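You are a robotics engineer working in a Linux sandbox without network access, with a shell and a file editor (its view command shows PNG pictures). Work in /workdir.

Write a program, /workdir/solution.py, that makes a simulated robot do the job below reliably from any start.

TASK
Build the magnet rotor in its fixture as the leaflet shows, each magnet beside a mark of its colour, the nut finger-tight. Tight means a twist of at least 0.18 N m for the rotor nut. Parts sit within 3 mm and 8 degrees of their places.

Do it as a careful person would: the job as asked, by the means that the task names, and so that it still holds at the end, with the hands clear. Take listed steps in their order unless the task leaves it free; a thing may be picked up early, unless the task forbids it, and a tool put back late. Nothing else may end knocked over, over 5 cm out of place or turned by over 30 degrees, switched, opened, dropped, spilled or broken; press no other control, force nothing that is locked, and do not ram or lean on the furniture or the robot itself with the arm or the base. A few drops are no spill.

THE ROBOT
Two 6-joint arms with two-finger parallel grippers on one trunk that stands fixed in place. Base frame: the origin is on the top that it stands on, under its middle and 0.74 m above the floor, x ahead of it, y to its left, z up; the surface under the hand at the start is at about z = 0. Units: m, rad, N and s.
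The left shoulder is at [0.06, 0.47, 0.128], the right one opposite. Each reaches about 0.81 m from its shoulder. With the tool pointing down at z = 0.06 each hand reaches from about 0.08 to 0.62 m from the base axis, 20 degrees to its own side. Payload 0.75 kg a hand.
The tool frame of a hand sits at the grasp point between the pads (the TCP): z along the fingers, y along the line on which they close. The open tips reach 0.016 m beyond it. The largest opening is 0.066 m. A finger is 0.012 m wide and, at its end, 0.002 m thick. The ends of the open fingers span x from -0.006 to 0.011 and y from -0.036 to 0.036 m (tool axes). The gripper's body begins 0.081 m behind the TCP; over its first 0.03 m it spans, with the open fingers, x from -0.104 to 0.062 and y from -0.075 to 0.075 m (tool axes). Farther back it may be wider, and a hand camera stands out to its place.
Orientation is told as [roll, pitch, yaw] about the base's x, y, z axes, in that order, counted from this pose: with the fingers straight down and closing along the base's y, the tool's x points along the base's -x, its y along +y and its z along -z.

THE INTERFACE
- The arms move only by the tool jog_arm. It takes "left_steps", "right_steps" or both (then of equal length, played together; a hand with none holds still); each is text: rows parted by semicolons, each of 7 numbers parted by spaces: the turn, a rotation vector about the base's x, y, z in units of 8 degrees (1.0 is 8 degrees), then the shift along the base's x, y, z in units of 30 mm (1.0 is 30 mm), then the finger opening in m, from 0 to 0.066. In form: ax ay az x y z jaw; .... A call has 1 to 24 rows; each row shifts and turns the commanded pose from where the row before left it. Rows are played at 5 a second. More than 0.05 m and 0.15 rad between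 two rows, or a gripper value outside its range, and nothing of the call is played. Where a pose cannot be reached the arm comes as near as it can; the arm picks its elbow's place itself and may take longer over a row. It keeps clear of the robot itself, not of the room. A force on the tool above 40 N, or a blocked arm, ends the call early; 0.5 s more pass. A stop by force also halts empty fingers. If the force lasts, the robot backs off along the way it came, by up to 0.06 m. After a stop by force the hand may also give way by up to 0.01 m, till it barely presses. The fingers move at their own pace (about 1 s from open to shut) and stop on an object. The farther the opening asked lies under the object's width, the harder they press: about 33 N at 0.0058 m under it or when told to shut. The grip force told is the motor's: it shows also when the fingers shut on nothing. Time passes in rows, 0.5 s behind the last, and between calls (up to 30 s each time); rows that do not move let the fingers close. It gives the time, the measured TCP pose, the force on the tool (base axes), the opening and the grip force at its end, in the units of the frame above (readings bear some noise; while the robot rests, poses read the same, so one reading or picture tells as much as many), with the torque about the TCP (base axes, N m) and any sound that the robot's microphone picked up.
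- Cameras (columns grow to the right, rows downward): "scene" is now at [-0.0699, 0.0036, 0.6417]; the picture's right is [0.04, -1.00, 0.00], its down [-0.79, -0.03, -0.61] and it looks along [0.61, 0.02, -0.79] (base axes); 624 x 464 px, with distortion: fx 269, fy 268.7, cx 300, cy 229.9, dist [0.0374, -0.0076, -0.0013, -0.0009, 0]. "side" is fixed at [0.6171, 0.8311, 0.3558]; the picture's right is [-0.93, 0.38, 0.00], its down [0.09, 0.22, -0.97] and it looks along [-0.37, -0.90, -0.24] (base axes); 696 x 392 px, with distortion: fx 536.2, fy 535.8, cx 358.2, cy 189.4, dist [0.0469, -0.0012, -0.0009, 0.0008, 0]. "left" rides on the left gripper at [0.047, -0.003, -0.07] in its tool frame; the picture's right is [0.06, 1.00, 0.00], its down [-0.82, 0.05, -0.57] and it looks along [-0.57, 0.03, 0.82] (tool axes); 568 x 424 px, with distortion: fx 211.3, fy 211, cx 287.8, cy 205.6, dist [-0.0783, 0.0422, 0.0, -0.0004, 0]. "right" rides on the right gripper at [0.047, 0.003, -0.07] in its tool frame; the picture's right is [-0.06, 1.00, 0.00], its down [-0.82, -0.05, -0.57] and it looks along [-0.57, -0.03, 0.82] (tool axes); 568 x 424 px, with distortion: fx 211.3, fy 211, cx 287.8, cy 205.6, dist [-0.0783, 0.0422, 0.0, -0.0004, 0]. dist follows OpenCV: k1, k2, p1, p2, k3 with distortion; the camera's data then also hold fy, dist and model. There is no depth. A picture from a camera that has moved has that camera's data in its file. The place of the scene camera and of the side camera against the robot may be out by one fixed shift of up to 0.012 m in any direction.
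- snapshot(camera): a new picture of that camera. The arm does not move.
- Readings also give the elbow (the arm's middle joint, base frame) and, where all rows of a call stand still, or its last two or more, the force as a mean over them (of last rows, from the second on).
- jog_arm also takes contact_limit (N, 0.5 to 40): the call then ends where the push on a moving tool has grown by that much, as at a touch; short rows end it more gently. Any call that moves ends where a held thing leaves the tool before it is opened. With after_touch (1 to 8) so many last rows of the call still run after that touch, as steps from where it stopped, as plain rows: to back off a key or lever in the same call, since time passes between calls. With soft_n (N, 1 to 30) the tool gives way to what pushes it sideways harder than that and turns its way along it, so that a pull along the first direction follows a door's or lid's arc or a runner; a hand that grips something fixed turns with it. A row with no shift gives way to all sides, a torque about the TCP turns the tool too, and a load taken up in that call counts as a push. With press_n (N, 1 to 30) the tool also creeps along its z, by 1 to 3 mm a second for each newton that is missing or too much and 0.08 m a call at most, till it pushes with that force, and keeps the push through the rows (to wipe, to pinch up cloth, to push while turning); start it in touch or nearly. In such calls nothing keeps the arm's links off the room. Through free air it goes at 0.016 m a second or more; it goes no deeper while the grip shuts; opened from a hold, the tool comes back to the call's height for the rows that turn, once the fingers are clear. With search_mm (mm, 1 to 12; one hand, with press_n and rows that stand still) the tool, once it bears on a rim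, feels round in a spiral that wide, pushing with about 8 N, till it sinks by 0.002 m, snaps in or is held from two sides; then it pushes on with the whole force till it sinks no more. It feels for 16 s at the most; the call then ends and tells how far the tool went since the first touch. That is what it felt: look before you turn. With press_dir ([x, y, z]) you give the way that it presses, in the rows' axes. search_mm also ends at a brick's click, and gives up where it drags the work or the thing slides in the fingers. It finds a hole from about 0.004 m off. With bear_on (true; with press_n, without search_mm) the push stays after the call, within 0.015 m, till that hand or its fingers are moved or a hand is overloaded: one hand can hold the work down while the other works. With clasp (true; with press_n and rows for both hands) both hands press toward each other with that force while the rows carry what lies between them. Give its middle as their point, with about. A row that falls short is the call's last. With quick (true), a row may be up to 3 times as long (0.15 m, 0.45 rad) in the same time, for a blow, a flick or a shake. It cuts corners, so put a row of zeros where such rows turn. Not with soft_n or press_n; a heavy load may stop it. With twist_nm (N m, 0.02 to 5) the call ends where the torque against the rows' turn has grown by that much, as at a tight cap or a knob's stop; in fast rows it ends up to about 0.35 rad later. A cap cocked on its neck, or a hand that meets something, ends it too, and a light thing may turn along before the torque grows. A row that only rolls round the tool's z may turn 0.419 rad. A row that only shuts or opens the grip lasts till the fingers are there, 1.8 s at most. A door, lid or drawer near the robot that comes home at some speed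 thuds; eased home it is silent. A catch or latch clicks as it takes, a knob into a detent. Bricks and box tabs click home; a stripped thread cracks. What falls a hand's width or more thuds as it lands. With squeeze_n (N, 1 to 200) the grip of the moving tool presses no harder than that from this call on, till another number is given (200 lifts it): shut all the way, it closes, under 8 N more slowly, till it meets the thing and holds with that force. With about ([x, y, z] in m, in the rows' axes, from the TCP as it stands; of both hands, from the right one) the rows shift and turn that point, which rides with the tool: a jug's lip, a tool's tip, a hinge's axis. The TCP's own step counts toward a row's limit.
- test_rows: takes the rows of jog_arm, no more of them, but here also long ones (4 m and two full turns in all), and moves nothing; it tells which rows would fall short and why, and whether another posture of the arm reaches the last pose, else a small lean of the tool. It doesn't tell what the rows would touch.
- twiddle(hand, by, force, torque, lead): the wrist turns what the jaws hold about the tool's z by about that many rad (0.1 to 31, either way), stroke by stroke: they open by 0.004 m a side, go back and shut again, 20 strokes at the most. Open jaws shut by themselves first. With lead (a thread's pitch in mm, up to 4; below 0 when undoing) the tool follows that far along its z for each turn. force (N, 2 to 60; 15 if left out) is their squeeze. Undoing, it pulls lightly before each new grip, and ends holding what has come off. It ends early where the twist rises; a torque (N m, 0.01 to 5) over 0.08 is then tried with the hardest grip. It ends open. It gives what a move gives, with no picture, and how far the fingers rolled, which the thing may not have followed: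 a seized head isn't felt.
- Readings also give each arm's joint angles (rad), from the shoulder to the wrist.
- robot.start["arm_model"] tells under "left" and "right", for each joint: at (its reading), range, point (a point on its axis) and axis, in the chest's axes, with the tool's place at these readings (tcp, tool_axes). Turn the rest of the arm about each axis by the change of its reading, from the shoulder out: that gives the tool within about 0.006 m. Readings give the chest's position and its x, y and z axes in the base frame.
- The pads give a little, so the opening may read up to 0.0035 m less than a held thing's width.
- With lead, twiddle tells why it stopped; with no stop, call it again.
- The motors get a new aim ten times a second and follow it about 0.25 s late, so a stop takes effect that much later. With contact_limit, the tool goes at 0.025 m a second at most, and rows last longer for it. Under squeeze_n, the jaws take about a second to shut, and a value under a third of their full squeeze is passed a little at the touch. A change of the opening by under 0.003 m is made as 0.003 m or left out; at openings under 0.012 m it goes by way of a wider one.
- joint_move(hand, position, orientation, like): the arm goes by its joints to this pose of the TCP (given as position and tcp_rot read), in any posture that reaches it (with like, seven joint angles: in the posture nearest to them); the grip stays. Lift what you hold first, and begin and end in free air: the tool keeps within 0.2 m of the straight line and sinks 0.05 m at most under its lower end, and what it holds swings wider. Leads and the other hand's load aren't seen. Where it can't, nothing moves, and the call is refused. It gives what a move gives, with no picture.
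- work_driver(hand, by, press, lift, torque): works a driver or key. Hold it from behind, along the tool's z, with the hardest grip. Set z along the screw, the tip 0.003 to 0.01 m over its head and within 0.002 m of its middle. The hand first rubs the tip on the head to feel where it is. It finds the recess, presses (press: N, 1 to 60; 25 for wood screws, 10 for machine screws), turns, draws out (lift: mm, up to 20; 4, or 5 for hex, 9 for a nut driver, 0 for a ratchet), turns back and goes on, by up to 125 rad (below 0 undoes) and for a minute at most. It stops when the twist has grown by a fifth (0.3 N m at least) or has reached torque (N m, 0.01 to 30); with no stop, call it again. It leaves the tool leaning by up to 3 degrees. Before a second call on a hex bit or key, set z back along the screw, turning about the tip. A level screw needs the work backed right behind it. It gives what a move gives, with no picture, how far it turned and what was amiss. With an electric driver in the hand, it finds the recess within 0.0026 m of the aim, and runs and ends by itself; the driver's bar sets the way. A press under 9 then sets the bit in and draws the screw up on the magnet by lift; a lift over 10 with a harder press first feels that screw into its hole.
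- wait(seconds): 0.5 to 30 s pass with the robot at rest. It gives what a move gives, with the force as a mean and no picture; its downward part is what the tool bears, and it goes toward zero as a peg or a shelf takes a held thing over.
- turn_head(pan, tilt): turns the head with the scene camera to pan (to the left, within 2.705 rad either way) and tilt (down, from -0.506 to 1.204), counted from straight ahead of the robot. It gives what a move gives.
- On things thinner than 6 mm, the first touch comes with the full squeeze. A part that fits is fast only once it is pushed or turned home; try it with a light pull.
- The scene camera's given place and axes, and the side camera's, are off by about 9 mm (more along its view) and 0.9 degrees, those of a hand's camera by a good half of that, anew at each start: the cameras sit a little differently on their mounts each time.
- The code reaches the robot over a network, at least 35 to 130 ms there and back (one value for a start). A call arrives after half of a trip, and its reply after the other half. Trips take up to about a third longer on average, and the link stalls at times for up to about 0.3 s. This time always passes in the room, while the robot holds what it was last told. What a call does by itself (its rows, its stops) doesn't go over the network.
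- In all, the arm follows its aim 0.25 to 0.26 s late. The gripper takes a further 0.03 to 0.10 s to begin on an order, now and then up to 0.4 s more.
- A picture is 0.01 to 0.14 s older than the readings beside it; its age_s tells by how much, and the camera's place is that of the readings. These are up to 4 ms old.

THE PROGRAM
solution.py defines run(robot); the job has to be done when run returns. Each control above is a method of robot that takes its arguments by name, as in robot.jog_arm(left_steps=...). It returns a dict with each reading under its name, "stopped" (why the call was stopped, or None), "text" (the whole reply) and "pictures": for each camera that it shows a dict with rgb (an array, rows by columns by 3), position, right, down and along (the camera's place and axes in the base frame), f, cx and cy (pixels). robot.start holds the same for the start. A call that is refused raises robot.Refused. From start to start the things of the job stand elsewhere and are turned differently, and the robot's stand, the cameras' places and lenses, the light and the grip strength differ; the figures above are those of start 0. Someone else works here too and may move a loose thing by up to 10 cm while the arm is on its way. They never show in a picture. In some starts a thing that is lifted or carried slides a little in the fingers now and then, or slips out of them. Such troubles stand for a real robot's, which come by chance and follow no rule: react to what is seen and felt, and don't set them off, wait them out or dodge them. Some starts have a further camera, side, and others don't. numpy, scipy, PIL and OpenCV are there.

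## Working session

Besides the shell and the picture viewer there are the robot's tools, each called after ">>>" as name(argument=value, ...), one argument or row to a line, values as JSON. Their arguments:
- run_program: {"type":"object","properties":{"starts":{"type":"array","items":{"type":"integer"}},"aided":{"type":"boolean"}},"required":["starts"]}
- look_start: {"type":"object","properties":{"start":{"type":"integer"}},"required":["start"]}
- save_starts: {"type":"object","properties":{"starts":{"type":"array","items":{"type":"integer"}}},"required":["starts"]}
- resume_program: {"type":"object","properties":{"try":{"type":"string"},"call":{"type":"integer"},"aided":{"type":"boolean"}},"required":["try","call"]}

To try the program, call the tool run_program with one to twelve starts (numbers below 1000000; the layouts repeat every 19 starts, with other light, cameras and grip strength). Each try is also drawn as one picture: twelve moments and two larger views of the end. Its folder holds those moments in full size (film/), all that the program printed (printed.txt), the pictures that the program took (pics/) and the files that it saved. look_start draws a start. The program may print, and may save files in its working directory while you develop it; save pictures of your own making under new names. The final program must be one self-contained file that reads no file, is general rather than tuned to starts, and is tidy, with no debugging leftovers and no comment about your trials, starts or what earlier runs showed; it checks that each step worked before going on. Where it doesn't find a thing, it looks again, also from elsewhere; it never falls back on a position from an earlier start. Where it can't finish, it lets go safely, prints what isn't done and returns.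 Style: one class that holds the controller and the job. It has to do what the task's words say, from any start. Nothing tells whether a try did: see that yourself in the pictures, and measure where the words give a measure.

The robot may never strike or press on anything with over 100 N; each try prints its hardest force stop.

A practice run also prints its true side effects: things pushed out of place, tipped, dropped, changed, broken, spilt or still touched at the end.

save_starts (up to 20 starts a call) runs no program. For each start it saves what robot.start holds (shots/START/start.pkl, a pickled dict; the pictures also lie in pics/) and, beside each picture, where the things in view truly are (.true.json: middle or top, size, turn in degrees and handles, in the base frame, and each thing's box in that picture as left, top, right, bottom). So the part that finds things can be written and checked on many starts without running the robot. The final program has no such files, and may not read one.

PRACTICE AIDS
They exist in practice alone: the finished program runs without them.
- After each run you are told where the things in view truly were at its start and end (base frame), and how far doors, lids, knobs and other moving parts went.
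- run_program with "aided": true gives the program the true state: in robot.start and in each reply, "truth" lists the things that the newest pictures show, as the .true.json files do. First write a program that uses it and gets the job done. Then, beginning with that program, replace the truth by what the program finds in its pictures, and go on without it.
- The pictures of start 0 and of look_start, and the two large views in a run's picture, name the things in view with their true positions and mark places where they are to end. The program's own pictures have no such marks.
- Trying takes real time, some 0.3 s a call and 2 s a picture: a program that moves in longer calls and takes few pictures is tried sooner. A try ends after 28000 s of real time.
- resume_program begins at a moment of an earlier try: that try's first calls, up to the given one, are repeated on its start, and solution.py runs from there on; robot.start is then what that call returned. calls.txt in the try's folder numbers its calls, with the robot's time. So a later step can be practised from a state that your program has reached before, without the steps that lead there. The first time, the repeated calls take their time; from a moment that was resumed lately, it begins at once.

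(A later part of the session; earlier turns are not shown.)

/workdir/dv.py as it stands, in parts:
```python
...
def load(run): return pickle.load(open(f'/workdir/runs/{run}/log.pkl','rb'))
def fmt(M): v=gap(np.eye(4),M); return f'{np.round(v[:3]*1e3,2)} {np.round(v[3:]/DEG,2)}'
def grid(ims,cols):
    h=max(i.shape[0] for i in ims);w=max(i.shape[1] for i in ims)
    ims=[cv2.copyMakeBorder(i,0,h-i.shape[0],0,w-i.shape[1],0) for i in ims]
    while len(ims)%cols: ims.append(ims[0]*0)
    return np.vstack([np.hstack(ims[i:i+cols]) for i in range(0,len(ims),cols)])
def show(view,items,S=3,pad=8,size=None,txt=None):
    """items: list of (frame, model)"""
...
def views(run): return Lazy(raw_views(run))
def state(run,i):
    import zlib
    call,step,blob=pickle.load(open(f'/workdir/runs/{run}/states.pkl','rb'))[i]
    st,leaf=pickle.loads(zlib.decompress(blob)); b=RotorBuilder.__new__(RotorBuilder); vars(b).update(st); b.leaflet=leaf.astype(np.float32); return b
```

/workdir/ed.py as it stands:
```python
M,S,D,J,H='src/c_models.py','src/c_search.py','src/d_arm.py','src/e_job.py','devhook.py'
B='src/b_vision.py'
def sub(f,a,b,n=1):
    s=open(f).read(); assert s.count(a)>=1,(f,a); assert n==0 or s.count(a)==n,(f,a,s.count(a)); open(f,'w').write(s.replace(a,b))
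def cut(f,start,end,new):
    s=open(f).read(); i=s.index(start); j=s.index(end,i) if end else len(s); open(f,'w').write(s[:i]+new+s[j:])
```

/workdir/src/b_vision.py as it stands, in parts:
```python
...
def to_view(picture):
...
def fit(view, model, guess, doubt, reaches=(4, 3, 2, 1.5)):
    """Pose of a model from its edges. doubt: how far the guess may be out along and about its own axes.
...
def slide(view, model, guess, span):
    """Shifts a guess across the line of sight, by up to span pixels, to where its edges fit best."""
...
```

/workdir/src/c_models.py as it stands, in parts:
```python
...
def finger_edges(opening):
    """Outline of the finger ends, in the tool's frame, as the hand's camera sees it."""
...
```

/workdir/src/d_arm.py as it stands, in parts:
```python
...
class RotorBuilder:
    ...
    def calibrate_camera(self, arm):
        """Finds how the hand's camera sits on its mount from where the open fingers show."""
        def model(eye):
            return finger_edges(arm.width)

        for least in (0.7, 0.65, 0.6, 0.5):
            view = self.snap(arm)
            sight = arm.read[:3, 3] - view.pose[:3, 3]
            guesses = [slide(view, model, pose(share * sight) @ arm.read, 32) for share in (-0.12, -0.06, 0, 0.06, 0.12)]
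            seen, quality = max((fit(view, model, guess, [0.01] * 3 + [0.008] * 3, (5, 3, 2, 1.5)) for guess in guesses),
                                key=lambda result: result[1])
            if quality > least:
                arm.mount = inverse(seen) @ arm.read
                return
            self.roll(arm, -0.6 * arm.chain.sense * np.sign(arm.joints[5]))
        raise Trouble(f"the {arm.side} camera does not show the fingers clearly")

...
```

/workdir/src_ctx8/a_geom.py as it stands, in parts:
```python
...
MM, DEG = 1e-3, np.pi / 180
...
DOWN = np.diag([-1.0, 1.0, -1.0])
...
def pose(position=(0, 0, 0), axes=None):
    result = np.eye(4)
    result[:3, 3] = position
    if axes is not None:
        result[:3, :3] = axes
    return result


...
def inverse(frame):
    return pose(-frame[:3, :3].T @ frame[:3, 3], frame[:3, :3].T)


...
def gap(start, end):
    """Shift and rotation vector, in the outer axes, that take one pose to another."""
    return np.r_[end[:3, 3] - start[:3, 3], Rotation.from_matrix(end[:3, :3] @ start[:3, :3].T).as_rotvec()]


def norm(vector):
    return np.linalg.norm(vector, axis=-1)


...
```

View /workdir/v/a.png

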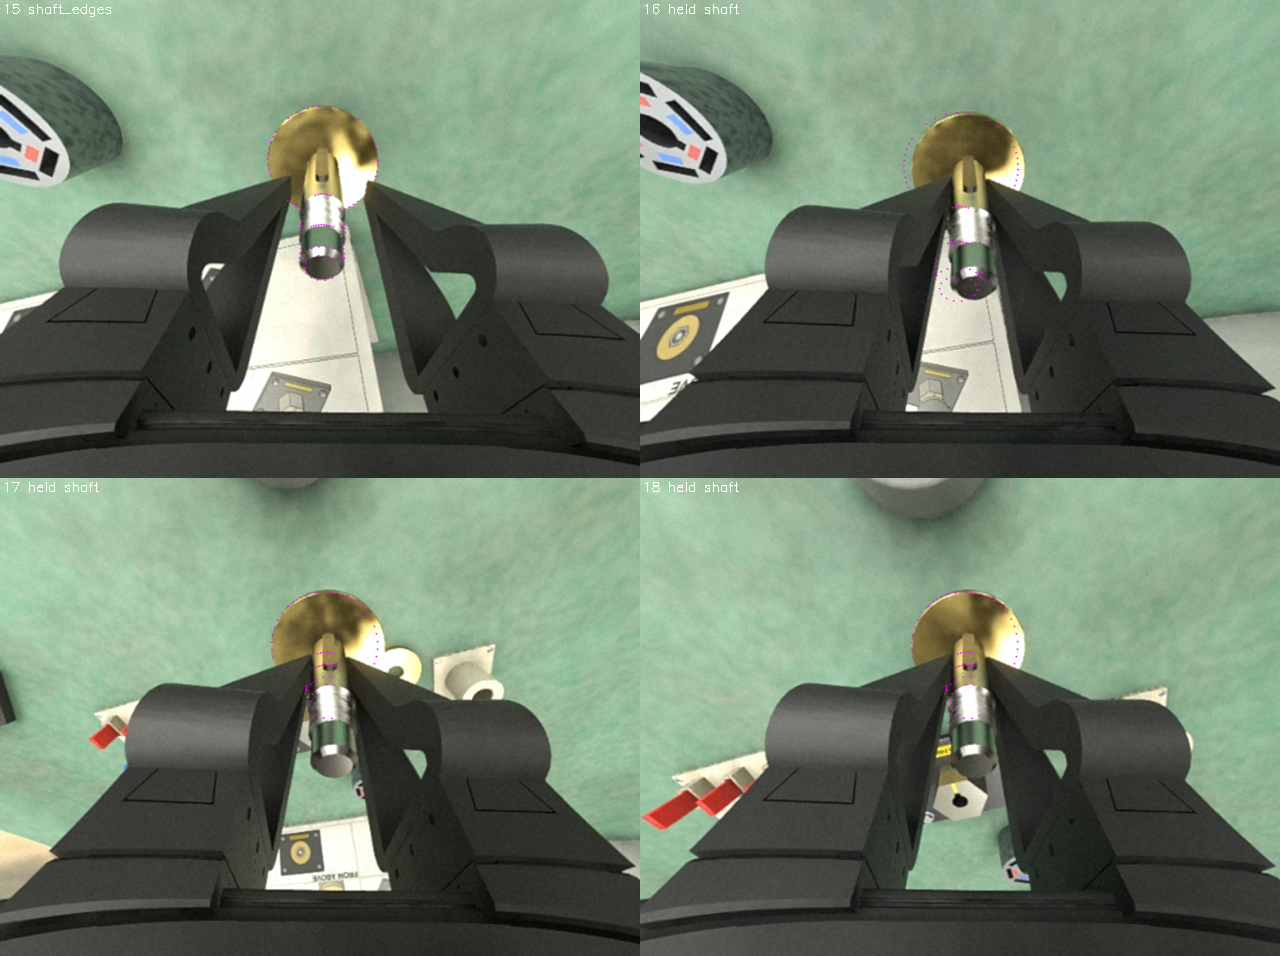

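```bash
cd /workdir && cat > t50.py <<'E'
from dv import *
V=views('044_start68'); ims=[]
for k in (0,1):
    b=state('044_start68',k)
    for a in b.arms: print(a.side,np.round(a.errors[:6]/DEG,2),np.round(a.errors[6:9]*1e3,2),np.round(a.errors[9:12]/DEG,2),fmt(a.mount))
for i,w in ((0,.066),(2,.066),(15,.034),(16,.0154)):
    t,v,fr=V[i]
    tool=fr[-1]
    print(i,fmt(inverse(tool)@v.pose))
    ims.append(show(v,[(tool,lambda eye:finger_edges(w))],3,25,640,f'{i} {t}'))
cv2.imwrite('v/a.png',grid(ims,2))
E
python t50.py; cat src/b_vision.py
```

```text
right [0. 0. 0. 0. 0. 0.] [0. 0. 0.] [0. 0. 0.] [ 4.06 -0.94 -1.51] [ 0.35  0.03 -0.17]
left [0. 0. 0. 0. 0. 0.] [0. 0. 0.] [0. 0. 0.] [-1.47  0.68 -9.99] [-0.47  0.07  0.91]
right [-0.31  0.06 -0.17  0.76 -2.09  0.92] [ 0.   -0.02  0.01] [-0.11 -0.08  0.05] [ 4.06 -0.94 -1.51] [ 0.35  0.03 -0.17]
left [-0.04 -0.89 -0.27  0.04  2.43 -0.45] [ 0.09 -0.07 -0.01] [-0.08 -0.17  0.03] [-1.47  0.68 -9.99] [-0.47  0.07  0.91]
0 [ 45.94  -1.32 -74.38] [-28.29 -26.29  84.73]
2 [ 46.29  -1.51 -74.21] [-28.51 -26.38  84.72]
15 [ 46.4   -1.41 -74.14] [-28.51 -26.5   84.68]
16 [ 46.4   -1.41 -74.14] [-28.51 -26.5   84.68]
# ---------------------------------------------------------------- pictures and edge fitting

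GAMMA = 2.2
BENCH_HUE = np.array([-0.18, 0.0, -0.17])


def balanced(rgb):
    """A picture freed of its colour cast, by the green of the bench top. Glare stays white."""
    rgb = np.asarray(rgb, np.float32)
    logs = np.log(rgb[::4, ::4].reshape(-1, 3) + 10)
    hues = logs - logs[:, 1:2]
    bench = (logs.argmax(1) == 1) & (hues.sum(1) < -0.2) & (logs[:, 1] > 4.3)
    cast = np.median(hues[bench], 0) - BENCH_HUE if bench.mean() > 0.03 else np.zeros(3)
    return np.clip(rgb * np.exp(-1.06 * np.clip(cast, -0.2, 0.2)), 255 - 2 * (255 - rgb), 255).astype(np.float32)


def to_view(picture):
    axes = Rotation.from_matrix(np.c_[picture["right"], picture["down"], picture["along"]]).as_matrix()
    image = balanced(picture["rgb"])
    return SimpleNamespace(image=image, light=image ** GAMMA, pose=pose(picture["position"], axes),
                           focus=np.array([picture["f"], picture.get("fy", picture["f"])]),
                           middle=np.array([picture["cx"], picture["cy"]]),
                           lens=np.array(picture.get("dist", np.zeros(5)), float), hidden=None)


def project(view, points):
    local = apply(inverse(view.pose), points)
    x, y = (np.clip(local[..., i] / np.maximum(local[..., 2], 1e-3), -2.2, 2.2) for i in (0, 1))
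    r = x * x + y * y
    k1, k2, p1, p2, k3 = view.lens
    scale = 1 + r * (k1 + r * (k2 + r * k3))
    bent = [x * scale + 2 * p1 * x * y + p2 * (r + 2 * x * x), y * scale + p1 * (r + 2 * y * y) + 2 * p2 * x * y]
    return np.stack(bent, -1) * view.focus + view.middle


def sample(image, pixels):
    grid = pixels.astype(np.float32).reshape(-1, pixels.shape[-2], 2)
    values = cv2.remap(image, grid[..., 0], grid[..., 1], cv2.INTER_LINEAR, borderMode=cv2.BORDER_REPLICATE)
    return values.reshape(pixels.shape[:-1] + image.shape[2:])


def in_sight(view, pixels):
    size = np.array(view.image.shape[1::-1])
    inside = ((pixels > 2) & (pixels < size - 3)).all(-1)
    if view.hidden is not None:
        column, row = np.moveaxis(np.clip(pixels, 0, size - 1).astype(int), -1, 0)
        inside &= view.hidden[row, column] == 0
    return inside


def hide(view, *solids):
    """The same view with the convex hulls of some point sets marked as covered."""
    hidden = np.zeros(view.image.shape[:2], np.uint8) if view.hidden is None else view.hidden.copy()
    for points in solids:
        hull = cv2.convexHull(np.round(project(view, points)).astype(np.int32))
        cv2.fillConvexPoly(hidden, hull, 1)
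        cv2.polylines(hidden, [hull], True, 1, 4)
    return SimpleNamespace(**{**vars(view), "hidden": hidden})


def outline_pixels(view, frame, edges):
    """Where edge points fall in the picture, with the outward normal and the tangent there."""
    pixels = project(view, apply(frame, edges[:, :3]))
    along = project(view, apply(frame, edges[:, :3] + 1e-4 * edges[:, 3:6])) - pixels
    along /= norm(along)[:, None] + 1e-12
    return pixels, np.c_[-along[:, 1], along[:, 0]], along


def trace(view, frame, edges, reach):
    """The picture's edge next to each model point, within reach pixels, of the colour step it asks for."""
    pixels, out, along = outline_pixels(view, frame, edges)
    steps = np.arange(-reach - 2, reach + 2.1, 0.5)
    strip = (pixels[:, None, None] + steps[:, None, None] * out[:, None, None]
             + np.array([-1.5, -0.5, 0.5, 1.5])[:, None] * along[:, None, None])
    profile = sample(view.light, strip).mean(2)
    level = (profile.mean((1, 2), keepdims=True) + 20 ** GAMMA) ** (1 - 1 / GAMMA)
    change = (profile[:, 5:-1] - profile[:, 1:-5]) / (GAMMA * level)
    slope = np.where(edges[:, 6:].any(1)[:, None], (change * edges[:, None, 6:]).sum(-1), 0.4 * norm(change))
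    steps, middle = steps[4:-4], slope[:, 1:-1]
    peaks = (middle >= slope[:, 2:]) & (middle > slope[:, :-2]) & (middle > 3)
    merit = peaks * np.sqrt(np.abs(middle)) * np.exp(-0.5 * (steps / reach) ** 2)
    best, rows = merit.argmax(1), np.arange(len(edges))
    before, at, after = (slope[rows, best + i] for i in range(3))
    offset = steps[best] + 0.25 * (before - after) / np.minimum(before - 2 * at + after, -1e-6) * (merit.max(1) > 0)
    visible = in_sight(view, pixels)
    return pixels + offset[:, None] * out, out, visible & (merit.max(1) > 0), visible


def fit(view, model, guess, doubt, reaches=(4, 3, 2, 1.5)):
    """Pose of a model from its edges. doubt: how far the guess may be out along and about its own axes.

    Returns the pose and the share of the visible edge points that agree with it."""
    six, doubt = np.zeros(6), np.asarray(doubt, float)
    for reach in reaches:
        edges = model(apply(inverse(guess @ twist(six)), view.pose[:3, 3]))
        found, out, good, visible = trace(view, guess @ twist(six), edges, reach)
        if good.sum() < 8:
            return guess, 0.0

        def misses(values):
            return ((project(view, apply(guess @ twist(values), edges[good, :3])) - found[good]) * out[good]).sum(1)

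        slopes = np.array([(misses(six + 1e-5 * unit) - misses(six)) / 1e-5 for unit in np.eye(6)]).T
        for _ in range(5):
            miss = misses(six)
            weight = 1 / (1 + (miss / (reach / 4)) ** 2) / max(0.8, reach / 2) ** 2
            six -= np.linalg.solve(slopes.T @ (slopes * weight[:, None]) + np.diag(doubt ** -2),
                                   slopes.T @ (weight * miss) + six / doubt ** 2)
    agree = np.sum(np.abs(misses(six)) < 0.8)
    return guess @ twist(six), agree / max(visible.sum(), 0.3 * len(edges))


def support(view, frame, model):
    """How much of a model's colour steps the picture shows at this very pose."""
    edges = model(apply(inverse(frame), view.pose[:3, 3]))
    if not len(edges):
        return 0.0
    pixels, out, _ = outline_pixels(view, frame, edges)
    left, right = sample(view.image, np.stack([pixels - 1.2 * out, pixels + 1.2 * out]))
    return np.clip(((right - left) * edges[:, 6:]).sum(1), -8, 12) @ in_sight(view, pixels)


def best_turn(sightings, model, period=2 * np.pi):
    """The turn about a thing's own axis that its pictures support best, and the lead over any other."""
    angles = np.arange(0, period, 2 * DEG)
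    scores = np.array([sum(support(view, frame @ turn(angle * Z), model) for view, frame in sightings)
                       for angle in angles])
    scores = (2 * scores + np.roll(scores, 1) + np.roll(scores, -1)) / 4
    best = angles[scores.argmax()]
    return best, scores.max() - scores[np.abs(wrap(angles - best, period)) > 20 * DEG].max()


def slide(view, model, guess, span):
    """Shifts a guess across the line of sight, by up to span pixels, to where its edges fit best."""
    edges = model(apply(inverse(guess), view.pose[:3, 3]))
    pixels, out, _ = outline_pixels(view, guess, edges)
    smooth = cv2.GaussianBlur(view.image, (0, 0), 1.3)
    slopes = np.stack([cv2.Sobel(smooth, -1, *order) / 8 for order in ((1, 0), (0, 1))], -1)
    if view.hidden is not None:
        slopes[view.hidden > 0] = 0
    slopes = np.pad(slopes, ((2 * span, 2 * span), (2 * span, 2 * span), (0, 0), (0, 0)))
    votes = np.zeros((2 * span + 1, 2 * span + 1))
    for (column, row), normal, colour in zip(np.round(pixels).astype(int) + span, out, edges[:, 6:]):
        patch = slopes[max(row, 0):row + 2 * span + 1, max(column, 0):column + 2 * span + 1]
        if min(row, column) >= 0 and patch.shape[:2] == votes.shape:
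            across = patch @ normal
            step = across @ colour if colour.any() else 0.3 * norm(across)
            votes += np.clip(step, -2, 5) - np.minimum(0.15 * norm(patch @ [normal[1], -normal[0]]), 2.5)
    row, column = np.unravel_index(votes.argmax(), votes.shape)
    centre = apply(guess, edges[:, :3].mean(0))
    sight = centre - view.pose[:3, 3]
    across = np.linalg.svd(sight[None])[2][1:]
    per_metre = (project(view, centre + 1e-4 * across) - project(view, centre)) / 1e-4
    return pose(np.linalg.solve(per_metre.T, [column - span, row - span]) @ across) @ guess


def locate(view, model, guess, span):
    """The pose of a model that shows within span pixels of a guess, and the quality of that fit.

    The guess may be out by a shift across the view or along the table, by a turn of the camera, or by a tilt."""
    def starts():
        eye, slid = view.pose[:3, 3], slide(view, model, guess, span)
        ray = slid[:3, 3] - eye
        yield from (slid, guess, pose(eye) @ swing(guess[:3, 3] - eye, ray) @ pose(-eye) @ guess)
        yield slide(view, model, pose(ray * (guess[2, 3] - slid[2, 3]) / ray[2]) @ slid, 15)
        if best[1] < 0.7:
            yield from (slide(view, model, guess @ turn(3 * DEG * axis), span) for axis in (X, Y, -X, -Y))

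    best = guess, 0.0
    for start in starts():
        rough, _ = fit(view, model, start, [0.015] * 3 + [0.05] * 3, (8, 5, 3))
        seen, quality = fit(view, model, rough, [0.01] * 3 + [0.03] * 3)
        if quality > best[1] + 0.03:
            best = seen, quality
        if best[1] > 0.85:
            break
    return best


# Edge models are rows of point, tangent and the colour step from the tangent's left to its right.
ANY = (0.0, 0.0, 0.0)
TO_TABLE = (-1.0, 1.0, 0.0)
TO_BRIGHT = (0.2, 0.2, 0.2)
TO_DARK = (-0.2, -0.2, -0.2)
FROM_BRASS = (-0.9, 0.5, 0.3)
FROM_YELLOW = (-0.25, -0.25, 0.5)
FROM_COLOUR = {"red": (-0.5, 0.25, 0.25), "blue": (0.4, 0.1, -0.5)}


def line(start, end, count, step, trim=0.12):
    start, end = np.array(start, float), np.array(end, float)
    share = np.linspace(trim, 1 - trim, count)[:, None]
    return np.c_[start + share * (end - start), np.tile(np.r_[(end - start) / norm(end - start), step], (count, 1))]


def arc(radius, height, count, step, first=0.0, last=2 * np.pi):
    angle = first + (last - first) * (np.arange(count) + 0.5) / count
    cos, sin = np.cos(angle), np.sin(angle)
    return np.c_[radius * cos, radius * sin, np.full(count, height), -sin, cos, 0 * cos, np.tile(step, (count, 1))]


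def oblong(x0, x1, half, height, counts, step, trim=0.15):
    corners = [(x0, -half, height), (x1, -half, height), (x1, half, height), (x0, half, height)]
    return np.vstack([line(corners[i], corners[(i + 1) % 4], counts[i % 2], step, trim) for i in range(4)])


def flanks(eye, radius, low, high, count, step):
    """The two lines along which an upright cylinder is seen to end."""
    spread = np.arccos(min(radius / max(norm(eye[:2]), 1e-6), 1.0))
    right, left = (radius * bearing(heading(eye) + side * spread) for side in (1, -1))
    return np.vstack([line(right + low * Z, right + high * Z, count, step),
                      line(left + high * Z, left + low * Z, count, step)])


def moved(frame, edges):
    return np.c_[apply(frame, edges[:, :3]), edges[:, 3:6] @ frame[:3, :3].T, edges[:, 6:]]
```

View /workdir/v/a.png

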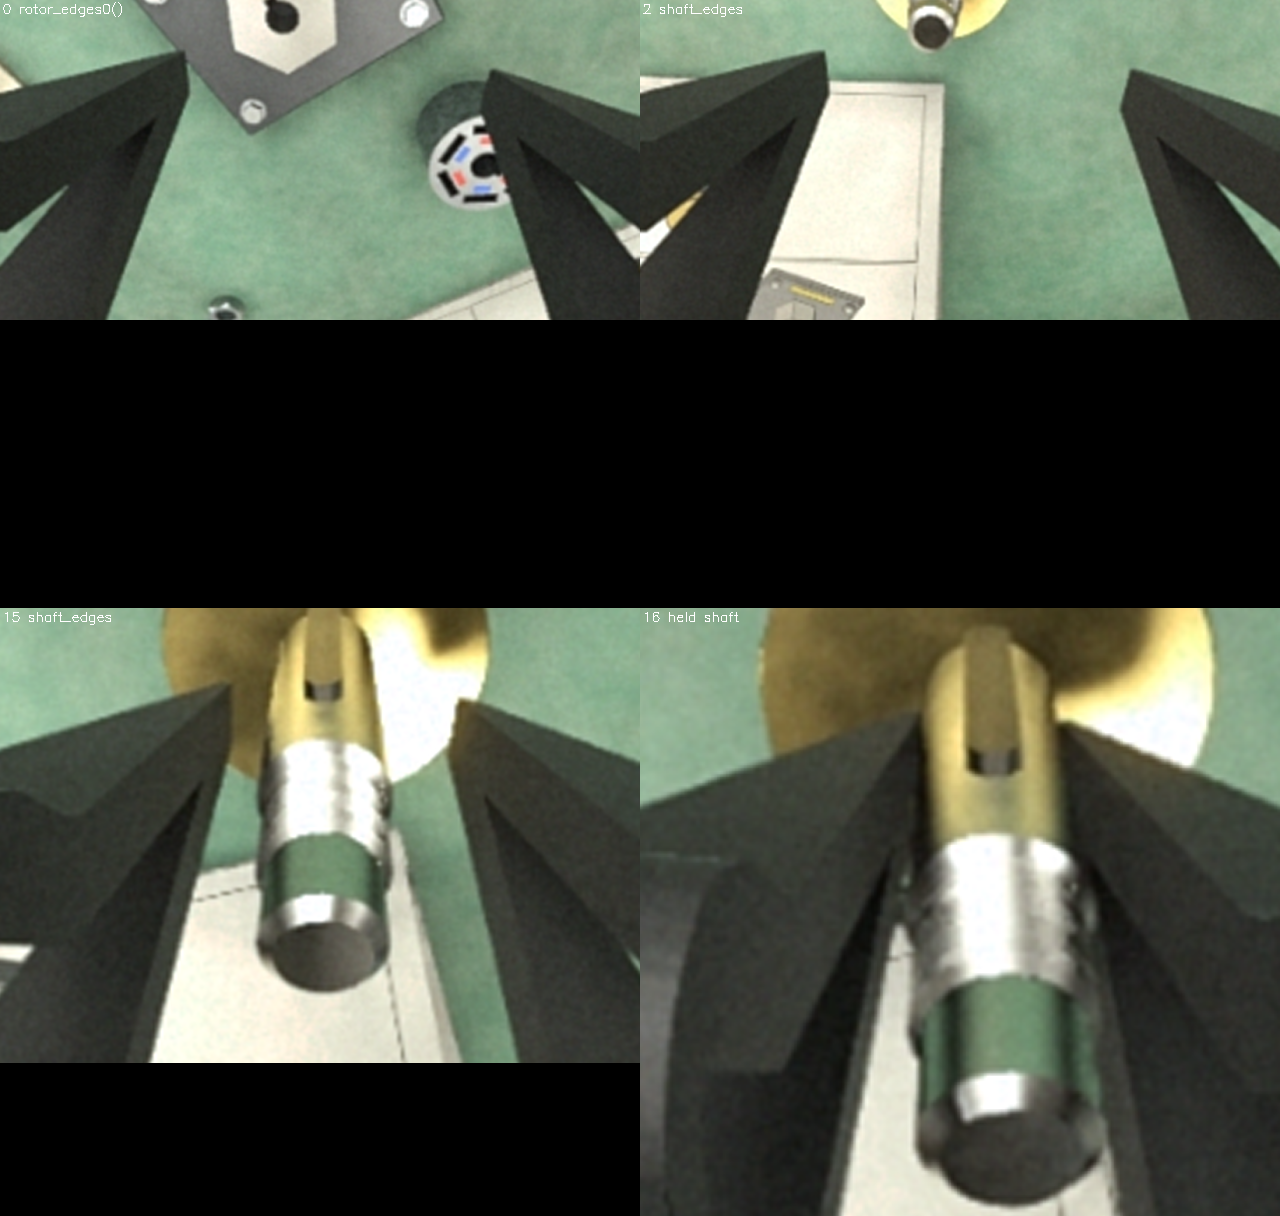

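```bash
cd /workdir && sed -i 's/    tool=fr\[-1\]/    tool=fr[-1]; v.hidden=None/' t50.py && python t50.py >/dev/null; ls runs/044_start68/pics | head -20; head -12 runs/044_start68/calls.txt; cat d6.py; grep -h calibrate_camera runs/04[34]_*/log.txt
```

```text
000_left.json
000_left.png
000_right.json
000_right.png
000_scene.json
000_scene.png
000_side.json
000_side.png
002_right.json
002_right.png
004_left.json
004_left.png
007_scene.json
007_scene.png
009_scene.json
009_scene.png
014_left.json
014_left.png
018_left.json
018_left.png
1 1.8 s jog_arm
2 1.9 s snapshot
3 4.7 s jog_arm
4 4.7 s snapshot
5 6.2 s turn_head
6 6.3 s snapshot
7 7.6 s turn_head
8 7.7 s snapshot
9 14.5 s jog_arm
10 16.7 s jog_arm
11 18.0 s jog_arm
12 18.1 s snapshot
def run(robot):
    b=start_dev(robot)
    if 'inject' in globals(): inject(b)
    if 'STATE' in globals():
        global STEPS
        n=len(b.mounted); full=STEPS; b.get_ready=lambda:True; adv=b.advance
        b.advance=lambda name,slot: True if full.index((name,slot))<n else adv(name,slot)
    try: b.build()
    except Exception: P(traceback.format_exc()[-900:]); print('FAILED',traceback.format_exc()[-200:])
    finally: dump()
2 calibrate_camera None [-7.5 -7.9 -0.4] [ 0.1 -0.1  0.1]
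5 calibrate_camera None [-3.4  3.  -3. ] [-0.2  0.  -0.1]
2 calibrate_camera None [-0.3 -2.3  4.2] [-0.2  0.1  0.3]
4 calibrate_camera None [-0.9 -1.2 -6.2] [ 0.3 -0.2 -0.4]
3 calibrate_camera None [1.6 7.9 6.3] [-0.  -0.1  0.2]
6 calibrate_camera None [ 0.1 -2.  -1.6] [-0.1 -0.2 -0.1]
2 calibrate_camera None [ 4.2  4.2 -0.8] [ 0.1 -0.1  0.1]
4 calibrate_camera None [ 5.2  1.  -2.6] [-0.1 -0.   0.1]
4 calibrate_camera None [-3.2  2.8 -1.9] [-0.1  0.2  0.1]
7 calibrate_camera None [ 1.1 -5.7 -1.3] [-0.2 -0.1  0.3]
2 calibrate_camera None [-5.7  0.3  1.5] [-0.   0.   0.1]
6 calibrate_camera None [-1.4  4.9 -5.8] [-0.   0.  -0.5]
2 calibrate_camera None [-8.3 -1.1  6.7] [ 0.2 -0.   0. ]
5 calibrate_camera None [ 3.   0.8 -1.9] [ 0.4  0.1 -0.4]
3 calibrate_camera None [-3.2 -2.1  1.3] [0.2 0.2 0.2]
6 calibrate_camera None [ 6.   3.3 -4.7] [-0.1  0.  -0. ]
3 calibrate_camera None [ 0.9 -0.   1.7] [ 0.5  0.  -0.1]
6 calibrate_camera None [-4.2 -1.8 -1.5] [ 0.3  0.  -0.1]
3 calibrate_camera None [-1.6  4.2  7.4] [ 0.1  0.1 -0.1]
7 calibrate_camera None [-7. -7.  9.] [-0.1 -0.1 -0.2]
2 calibrate_camera None [-4.  -0.8 -0.8] [-0.   0.3  0.3]
7 calibrate_camera None [ 0.  -1.7 -5.9] [-0.2 -0.2 -0.1]
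2 calibrate_camera None [-1.6 -1.9  7.3] [-0.   0.1  0. ]
4 calibrate_camera None [ 4.6 -6.5 -1.1] [-0.2  0.1 -0. ]
3 calibrate_camera None [1.6 7.9 6.2] [-0.1 -0.1  0.2]
6 calibrate_camera None [ 0.1 -2.  -1.6] [-0.1 -0.2 -0.1]
4 calibrate_camera None [-3.2  2.8 -1.9] [-0.1  0.2  0.1]
7 calibrate_camera None [ 1.1 -5.7 -1.3] [-0.2 -0.1  0.3]
2 calibrate_camera None [-5.7  0.3  1.5] [-0.   0.   0.1]
6 calibrate_camera None [-1.4  4.9 -5.8] [-0.   0.  -0.5]
2 calibrate_camera None [ 4.1 -0.9 -1.5] [ 0.4  0.  -0.2]
5 calibrate_camera None [ -1.5   0.7 -10. ] [-0.5  0.1  0.9]
3 calibrate_camera None [-1.1 -5.2  1.3] [ 0.1 -0.2  0.3]
7 calibrate_camera None [  3.7  -1.5 -10. ] [-0.3  0.   0.1]
2 calibrate_camera None [-4.2 -2.7  4.8] [-0.   0.1  0.4]
5 calibrate_camera None [-1.3 -1.  -3.1] [-0.5 -0.1  0.1]
4 calibrate_camera None [1.8 2.6 0.1] [ 0.2  0.  -0.2]
7 calibrate_camera None [-0.1  5.2  1.1] [-0.2 -0.2  0.2]
4 calibrate_camera None [1.7 1.7 5.6] [-0.3 -0.1  0.6]
6 calibrate_camera None [ 5.1  3.6 -8.9] [ 0.1 -0.1 -0.4]
2 calibrate_camera None [-0.7 -8.7  2. ] [-0.1  0.1  0.4]
4 calibrate_camera None [ 0.4  1.7 -6.3] [-0.2 -0.1 -0.6]
2 calibrate_camera None [ 0.7 -8.8  2.2] [ 0.5  0.  -0.4]
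4 calibrate_camera None [ 3.6 -1.5 -4.1] [ 0.1 -0.1 -0.4]
2 calibrate_camera None [ 3.  -2.1 -0.8] [-0.1  0.  -0.1]
5 calibrate_camera None [-2.8  5.8  0. ] [-0.3 -0.2  0. ]
2 calibrate_camera None [-0.8  4.5  1.2] [0.  0.1 0.2]
5 calibrate_camera None [6.4 6.  0.1] [-0.3  0.2  0.3]
```

View /workdir/v/a.png

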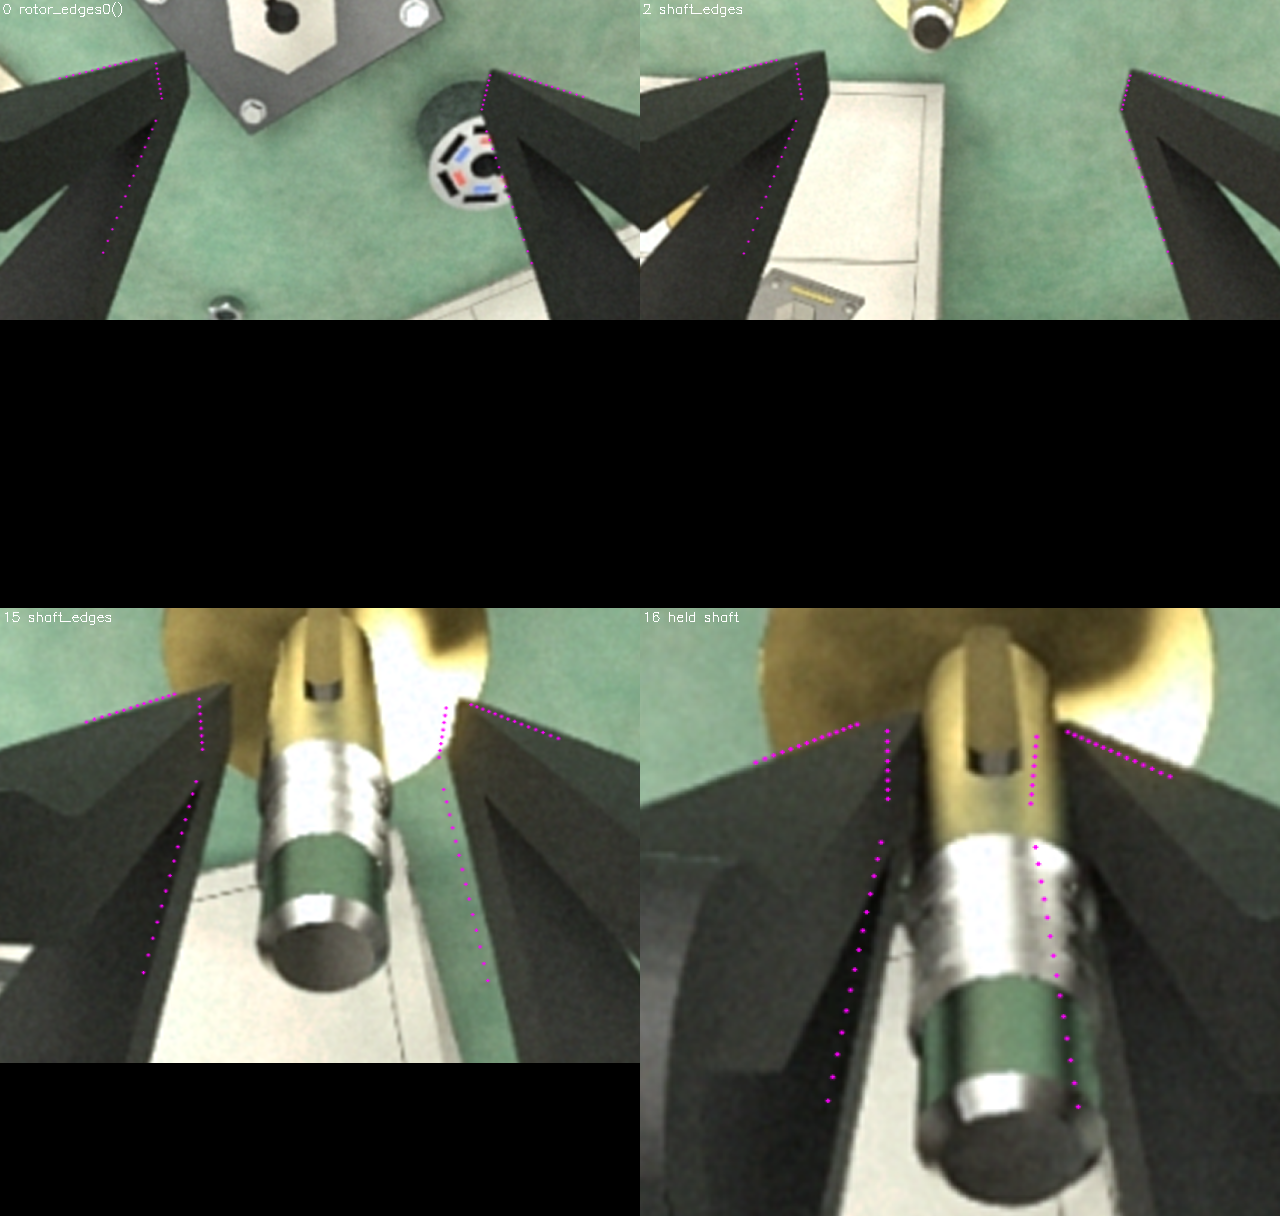

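```bash
cd /workdir && cat > t51.py <<'E'
from dv import *
import json
from PIL import Image
def pic(f):
    d=json.load(open(f+'.json')); d['rgb']=np.array(Image.open(f+'.png').convert('RGB')); return d
b=state('044_start68',0); arm=b.arms[1]
print(json.load(open('runs/044_start68/pics/004_left.json')))
view=to_view(pic('runs/044_start68/pics/004_left')); read=view.pose@inverse(arm.lens)
model=lambda eye:finger_edges(.0659)
sight = read[:3, 3] - view.pose[:3, 3]; ims=[]
for share in (-.3,-.24,-.18,-0.12, -0.06, 0, 0.06, 0.12,.18,.24,.3):
    g=slide(view, model, pose(share * sight) @ read, 32)
    seen,q=fit(view, model, g, [0.01] * 3 + [0.008] * 3, (5, 3, 2, 1.5))
    print(share,round(q,2),fmt(inverse(seen)@read)); ims.append(show(view,[(seen,model)],3,25,420,f'{share} {q:.2f}'))
cv2.imwrite('v/a.png',grid(ims,3))
E
python t51.py
```

```text
{'position': [0.1884, 0.4197, 0.3171], 'right': [-0.0591, 0.9983, 0.0004], 'down': [0.8114, 0.0478, 0.5826], 'along': [0.5816, 0.0347, -0.8127], 'f': 211.3, 'cx': 287.8, 'cy': 205.6, 'fy': 211.0, 'dist': [-0.0783, 0.0422, 0.0, -0.0004, 0], 'model': 'radial', 'age_s': 0.034}
-0.3 0.46 [-12.8    9.36  18.58] [-0.23  0.04  0.6 ]
-0.24 0.44 [-11.39   8.14  14.52] [-0.18  0.15  0.21]
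-0.18 0.47 [-10.28   7.13  11.14] [-0.11  0.22 -0.18]
-0.12 0.46 [-5.39  4.1   7.19] [-0.15  0.05  0.1 ]
-0.06 0.43 [-5.1  -6.85  5.73] [-0.15 -0.01 -0.02]
0 0.44 [-3.15 -5.52 -1.34] [-0.15  0.    0.09]
0.06 0.76 [-2.3  -5.08 -8.02] [ 0.34 -0.11 -1.2 ]
0.12 0.78 [-1.47  0.68 -9.99] [-0.47  0.07  0.91]
0.18 1.0 [  1.55  -2.42 -19.68] [-0.33  0.02 -0.21]
0.24 1.0 [  1.55  -2.42 -19.68] [-0.33  0.02 -0.21]
0.3 1.0 [  1.55  -2.42 -19.69] [-0.32  0.02 -0.21]
```

View /workdir/v/a.png

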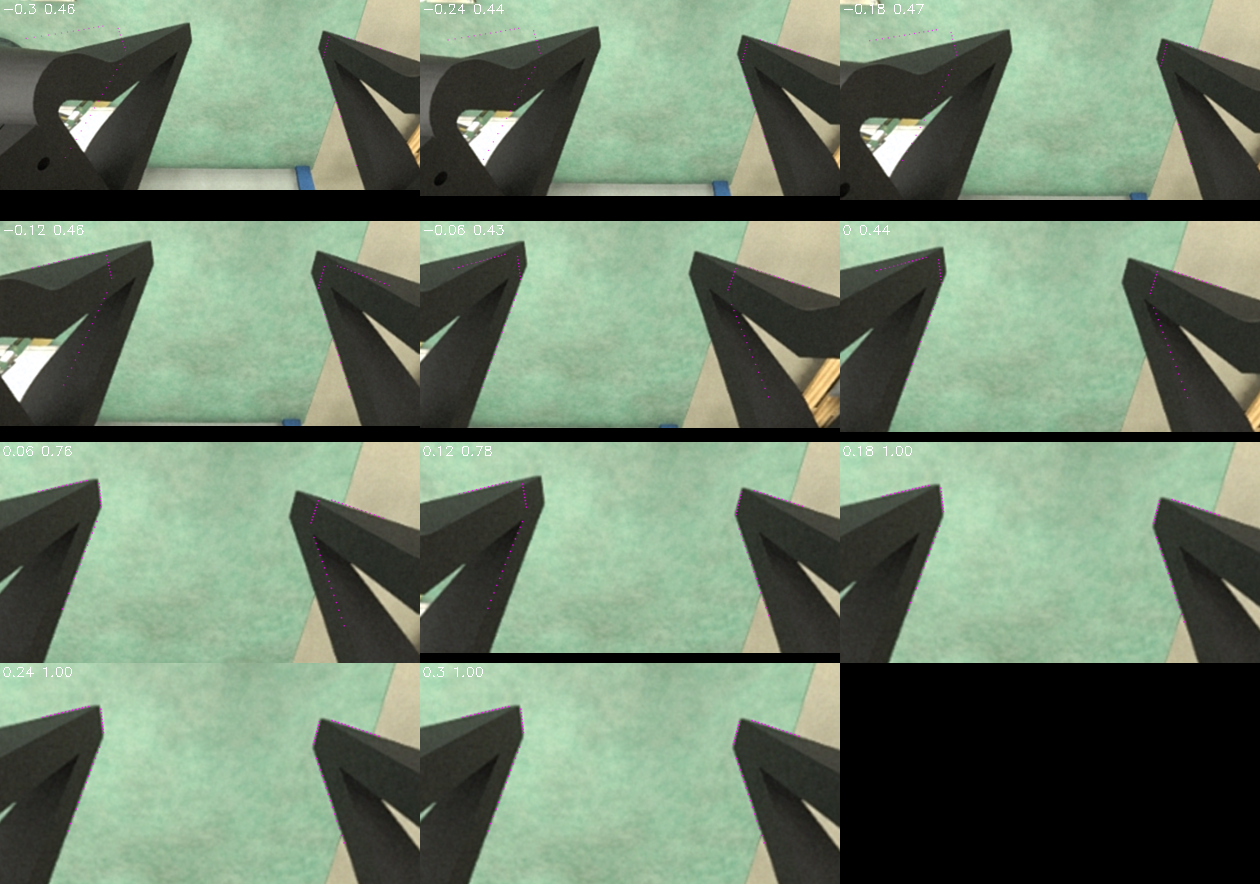

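```bash
cd /workdir && cat > t52.py <<'E'
from dv import *
import json,time,re,os
from PIL import Image
def pic(f):
    d=json.load(open(f+'.json')); d['rgb']=np.array(Image.open(f+'.png').convert('RGB')); return d
model=lambda eye:finger_edges(.0659)
def cal(view,read,shares,span):
    sight = read[:3, 3] - view.pose[:3, 3]
    R=[fit(view, model, slide(view, model, pose(share * sight) @ read, span), [0.01] * 3 + [0.008] * 3, (5, 3, 2, 1.5)) for share in shares]
    seen,q=max(R,key=lambda r:r[1]); 
    other=max([r[1] for r in R if norm(gap(r[0],seen)[:3])>.002]+[0])
    return inverse(seen)@read,q,other
out=[];t0=time.process_time()
for d in sorted(glob.glob('shots/*/start.pkl'),key=lambda s:int(s.split('/')[1])):
    s=pickle.load(open(d,'rb'))
    for side in ('right','left'):
        read=pose(s[side+'_position'],Rotation.from_euler("xyz", s[side + "_tcp_rot"]).as_matrix() @ DOWN)
        v=to_view(s['pictures'][side])
        m,q,o=cal(v,read,np.arange(-.3,.31,.06),50); m0,q0,_=cal(v,read,np.arange(-.12,.13,.06),32)
        out.append((q,o,*gap(np.eye(4),m)))
        if q<.93 or norm(gap(m,m0)[:3])>.0005: print(d,side,round(q,2),round(o,2),fmt(m),'| old',round(q0,2),fmt(m0))
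out=np.array(out); print(len(out),(time.process_time()-t0)/len(out)); print(np.percentile(out[:,0],[0,2,5,10,50]),np.percentile(out[:,1],[50,90,98,100])); print(out[:,2:].std(0)*[1e3,1e3,1e3,57,57,57],np.abs(out[:,2:]).max(0)*[1e3,1e3,1e3,57,57,57])
E
python t52.py
```

```text
shots/15/start.pkl right 0.92 0.68 [ 1.01 -6.48  8.33] [ 0.62  0.14 -0.28] | old 0.92 [ 1.01 -6.48  8.33] [ 0.62  0.14 -0.28]
shots/22/start.pkl right 0.92 0.76 [ 1.49 -7.25  0.1 ] [ 0.38  0.11 -0.45] | old 0.92 [ 1.49 -7.25  0.1 ] [ 0.38  0.11 -0.45]
shots/215/start.pkl left 0.92 0.62 [-5.52  2.36  0.33] [ 0.39  0.02 -0.43] | old 0.92 [-5.52  2.36  0.33] [ 0.39  0.02 -0.43]
shots/253/start.pkl left 0.92 0.67 [-6.23  0.25  1.96] [-0.13 -0.01 -0.  ] | old 0.92 [-6.23  0.25  1.96] [-0.13 -0.01 -0.  ]
shots/255/start.pkl right 0.99 0.71 [-9.22  3.41 11.15] [0.36 0.03 0.13] | old 0.69 [-8.31  2.57  8.19] [ 0.4  -0.05 -0.18]
196 1.3326654070816326
[0.91666667 0.92916667 0.94444444 0.95833333 1.        ] [0.75       0.81944444 0.8625     0.88888889]
[4.26413992 3.29770847 4.98983965 0.24687006 0.12837043 0.2950153 ] [10.16369517  8.79583617 14.09256941  0.74305017  0.36826247  0.77379981]
```

```bash
cd /workdir && python - <<'E'
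from ed import *
sub(D,"for least in (0.7, 0.65, 0.6, 0.5):","for least in (0.9, 0.87, 0.8, 0.65):")
sub(D,"guesses = [slide(view, model, pose(share * sight) @ arm.read, 32) for share in (-0.12, -0.06, 0, 0.06, 0.12)]","guesses = [slide(view, model, pose(share * sight) @ arm.read, 50) for share in np.linspace(-0.3, 0.3, 11)]")
E
for p in shaft core ring nut red blue; do echo $p; grep -h "held #.* $p " runs/04[34]_*/log.txt | awk '{print $5}' | sort | uniq -c | awk '{printf "%s:%s ",$2,$1}'; echo; done; grep -h "held #" runs/04[34]_*/log.txt | awk '{q=substr($5,2); if (q<0.62) print}' | head -40
```

```text
shaft
q0.00:1 q0.19:1 q0.25:1 q0.49:1 q0.55:2 q0.63:1 q0.70:2 q0.71:1 q0.72:1 q0.73:1 q0.74:3 q0.75:4 q0.76:4 q0.78:1 q0.79:8 q0.80:4 q0.81:10 q0.82:6 q0.83:7 q0.84:15 q0.85:5 q0.86:19 q0.87:3 q0.88:16 q0.89:8 q0.90:7 q0.91:10 q0.92:4 q0.93:5 q0.95:1 q0.98:1 
core
q0.93:1 q0.94:1 q0.95:4 q0.96:4 q0.97:6 q0.98:13 q0.99:24 q1.00:30 
ring
q0.41:1 q0.42:1 q0.44:1 q0.47:1 q0.49:1 q0.51:1 q0.52:1 q0.53:1 q0.55:1 q0.56:1 q0.57:1 q0.61:1 q0.62:3 q0.63:1 q0.64:1 q0.65:5 q0.66:2 q0.67:1 q0.68:2 q0.69:2 q0.70:2 q0.72:3 q0.73:3 q0.74:2 q0.75:3 q0.76:2 q0.77:6 q0.78:5 q0.79:1 q0.80:5 q0.81:1 q0.82:6 q0.84:3 q0.85:5 q0.86:5 q0.87:1 q0.88:2 q0.89:3 q0.91:1 
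nut
q0.80:1 q0.81:1 q0.82:1 q0.83:1 q0.84:2 q0.85:1 q0.86:3 q0.87:4 q0.88:4 q0.89:2 q0.90:14 q0.91:10 q0.93:9 q0.94:12 q0.96:11 q0.97:12 q0.99:1 q1.00:1 
red
q0.36:1 q0.41:1 q0.42:2 q0.47:2 q0.48:2 q0.50:2 q0.52:2 q0.53:2 q0.55:8 q0.56:1 q0.57:2 q0.58:5 q0.59:8 q0.60:3 q0.61:11 q0.62:3 q0.63:2 q0.64:4 q0.65:6 q0.66:10 q0.67:5 q0.68:5 q0.69:8 q0.70:6 q0.71:5 q0.72:4 q0.73:6 q0.74:13 q0.75:6 q0.76:5 q0.77:6 q0.78:7 q0.79:10 q0.80:2 q0.81:5 q0.82:5 q0.83:9 q0.84:6 q0.85:8 q0.86:7 q0.87:9 q0.88:7 q0.89:5 q0.90:18 q0.91:4 q0.92:1 q0.93:7 q0.94:11 q0.95:8 q0.97:15 q1.00:35 
blue
q0.14:1 q0.17:2 q0.21:1 q0.31:1 q0.34:1 q0.38:1 q0.41:1 q0.46:1 q0.47:1 q0.49:2 q0.50:3 q0.52:2 q0.53:1 q0.55:2 q0.57:3 q0.58:2 q0.59:2 q0.60:3 q0.61:4 q0.62:2 q0.63:2 q0.64:4 q0.65:5 q0.66:6 q0.67:5 q0.68:10 q0.69:5 q0.70:7 q0.71:2 q0.72:6 q0.73:6 q0.74:11 q0.75:6 q0.76:7 q0.77:8 q0.78:10 q0.79:6 q0.80:3 q0.81:3 q0.82:7 q0.83:3 q0.84:4 q0.85:6 q0.86:3 q0.87:5 q0.88:8 q0.89:4 q0.90:8 q0.91:1 q0.92:4 q0.93:10 q0.94:10 q0.95:1 q0.97:19 q1.00:73 
421 held #74 red q0.60 w3.9 [ 0. -0.  0.] [-0.  0.  0.]
522 held #94 blue q0.21 w3.9 [ 0. -0. -0.] [-0.  0.  0.]
524 held #96 blue q0.34 w3.9 [ 0.  0. -0.] [-0.  0.  0.]
529 held #98 blue q0.38 w3.9 [-0.  0. -0.] [0. 0. 0.]
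530 held #100 blue q0.31 w3.9 [ 0. -0.  0.] [-0. -0. -0.]
537 held #102 blue q0.17 w3.9 [-0. -0.  0.] [-0.  0. -0.]
538 held #104 blue q0.41 w3.9 [ 0.  0. -0.] [ 0.  0. -0.]
589 held #111 blue q0.47 w3.9 [-0. -0.  0.] [ 0.  0. -0.]
591 held #113 blue q0.50 w3.9 [-0.  0.  0.] [-0. -0. -0.]
759 held #128 ring q0.53 w55.2 [0.1 0.  0.2] [-0.   1.2 -0. ]
761 held #130 ring q0.42 w55.2 [ 0.1 -0.  -0.2] [ 0.  -0.5 -0. ]
365 held #52 red q0.59 w4.0 [0. 0. 0.] [ 0. -0. -0.]
824 held #123 blue q0.61 w4.0 [-0.  0. -0.] [-0.  0. -0.]
826 held #125 blue q0.57 w4.0 [ 0.  0. -0.] [-0. -0.  0.]
832 held #129 blue q0.49 w4.0 [ 0. -0.  0.] [-0.  0. -0.]
840 held #133 blue q0.57 w4.0 [0. 0. 0.] [-0.  0. -0.]
982 held #147 ring q0.52 w55.0 [ 0.   0.  -0.1] [-0.  -0.2 -0. ]
444 held #65 red q0.61 w3.7 [-0.  0. -0.] [-0.  0.  0.]
445 held #67 red q0.55 w3.7 [0. 0. 0.] [ 0.  0. -0.]
450 held #71 red q0.61 w3.7 [-0.  0. -0.] [-0.  0.  0.]
456 held #73 red q0.59 w3.7 [0. 0. 0.] [-0. -0.  0.]
457 held #75 red q0.58 w3.7 [ 0. -0.  0.] [-0.  0. -0.]
464 held #77 red q0.52 w3.7 [-0. -0.  0.] [-0. -0. -0.]
465 held #79 red q0.61 w3.7 [0. 0. 0.] [ 0.  0. -0.]
473 held #83 red q0.55 w3.7 [-0.  0.  0.] [-0.  0.  0.]
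583 held #105 blue q0.61 w3.7 [-0.  0.  0.] [-0.  0.  0.]
631 held #112 blue q0.60 w3.7 [ 0. -0.  0.] [-0.  0.  0.]
255 held #42 red q0.60 w3.9 [ 0.  0. -0.] [ 0. -0. -0.]
375 held #60 red q0.59 w3.9 [0. 0. 0.] [-0. -0.  0.]
447 held #71 red q0.60 w3.9 [ 0.  0. -0.] [-0. -0. -0.]
690 held #117 ring q0.57 w54.9 [-0.  0.  0.] [0.  0.1 0. ]
64 held #16 shaft q0.00 w16.5 [0. 0. 0.] [0. 0. 0.]
71 held #17 shaft q0.25 w15.4 [0. 0. 0.] [0. 0. 0.]
73 held #19 shaft q0.49 w15.4 [-6.1  1.1 -8.4] [-1.6  1.9 -0. ]
438 held #76 red q0.59 w4.1 [-0.  0.  0.] [ 0. -0. -0.]
258 held #37 red q0.47 w3.8 [0. 0. 0.] [ 0.  0. -0.]
260 held #39 red q0.53 w3.8 [ 0.  0. -0.] [ 0. -0. -0.]
313 held #46 red q0.58 w3.8 [ 0. -0. -0.] [ 0. -0. -0.]
314 held #48 red q0.48 w3.8 [0. 0. 0.] [ 0. -0. -0.]
544 held #88 blue q0.50 w3.8 [ 0. -0. -0.] [-0. -0.  0.]
```

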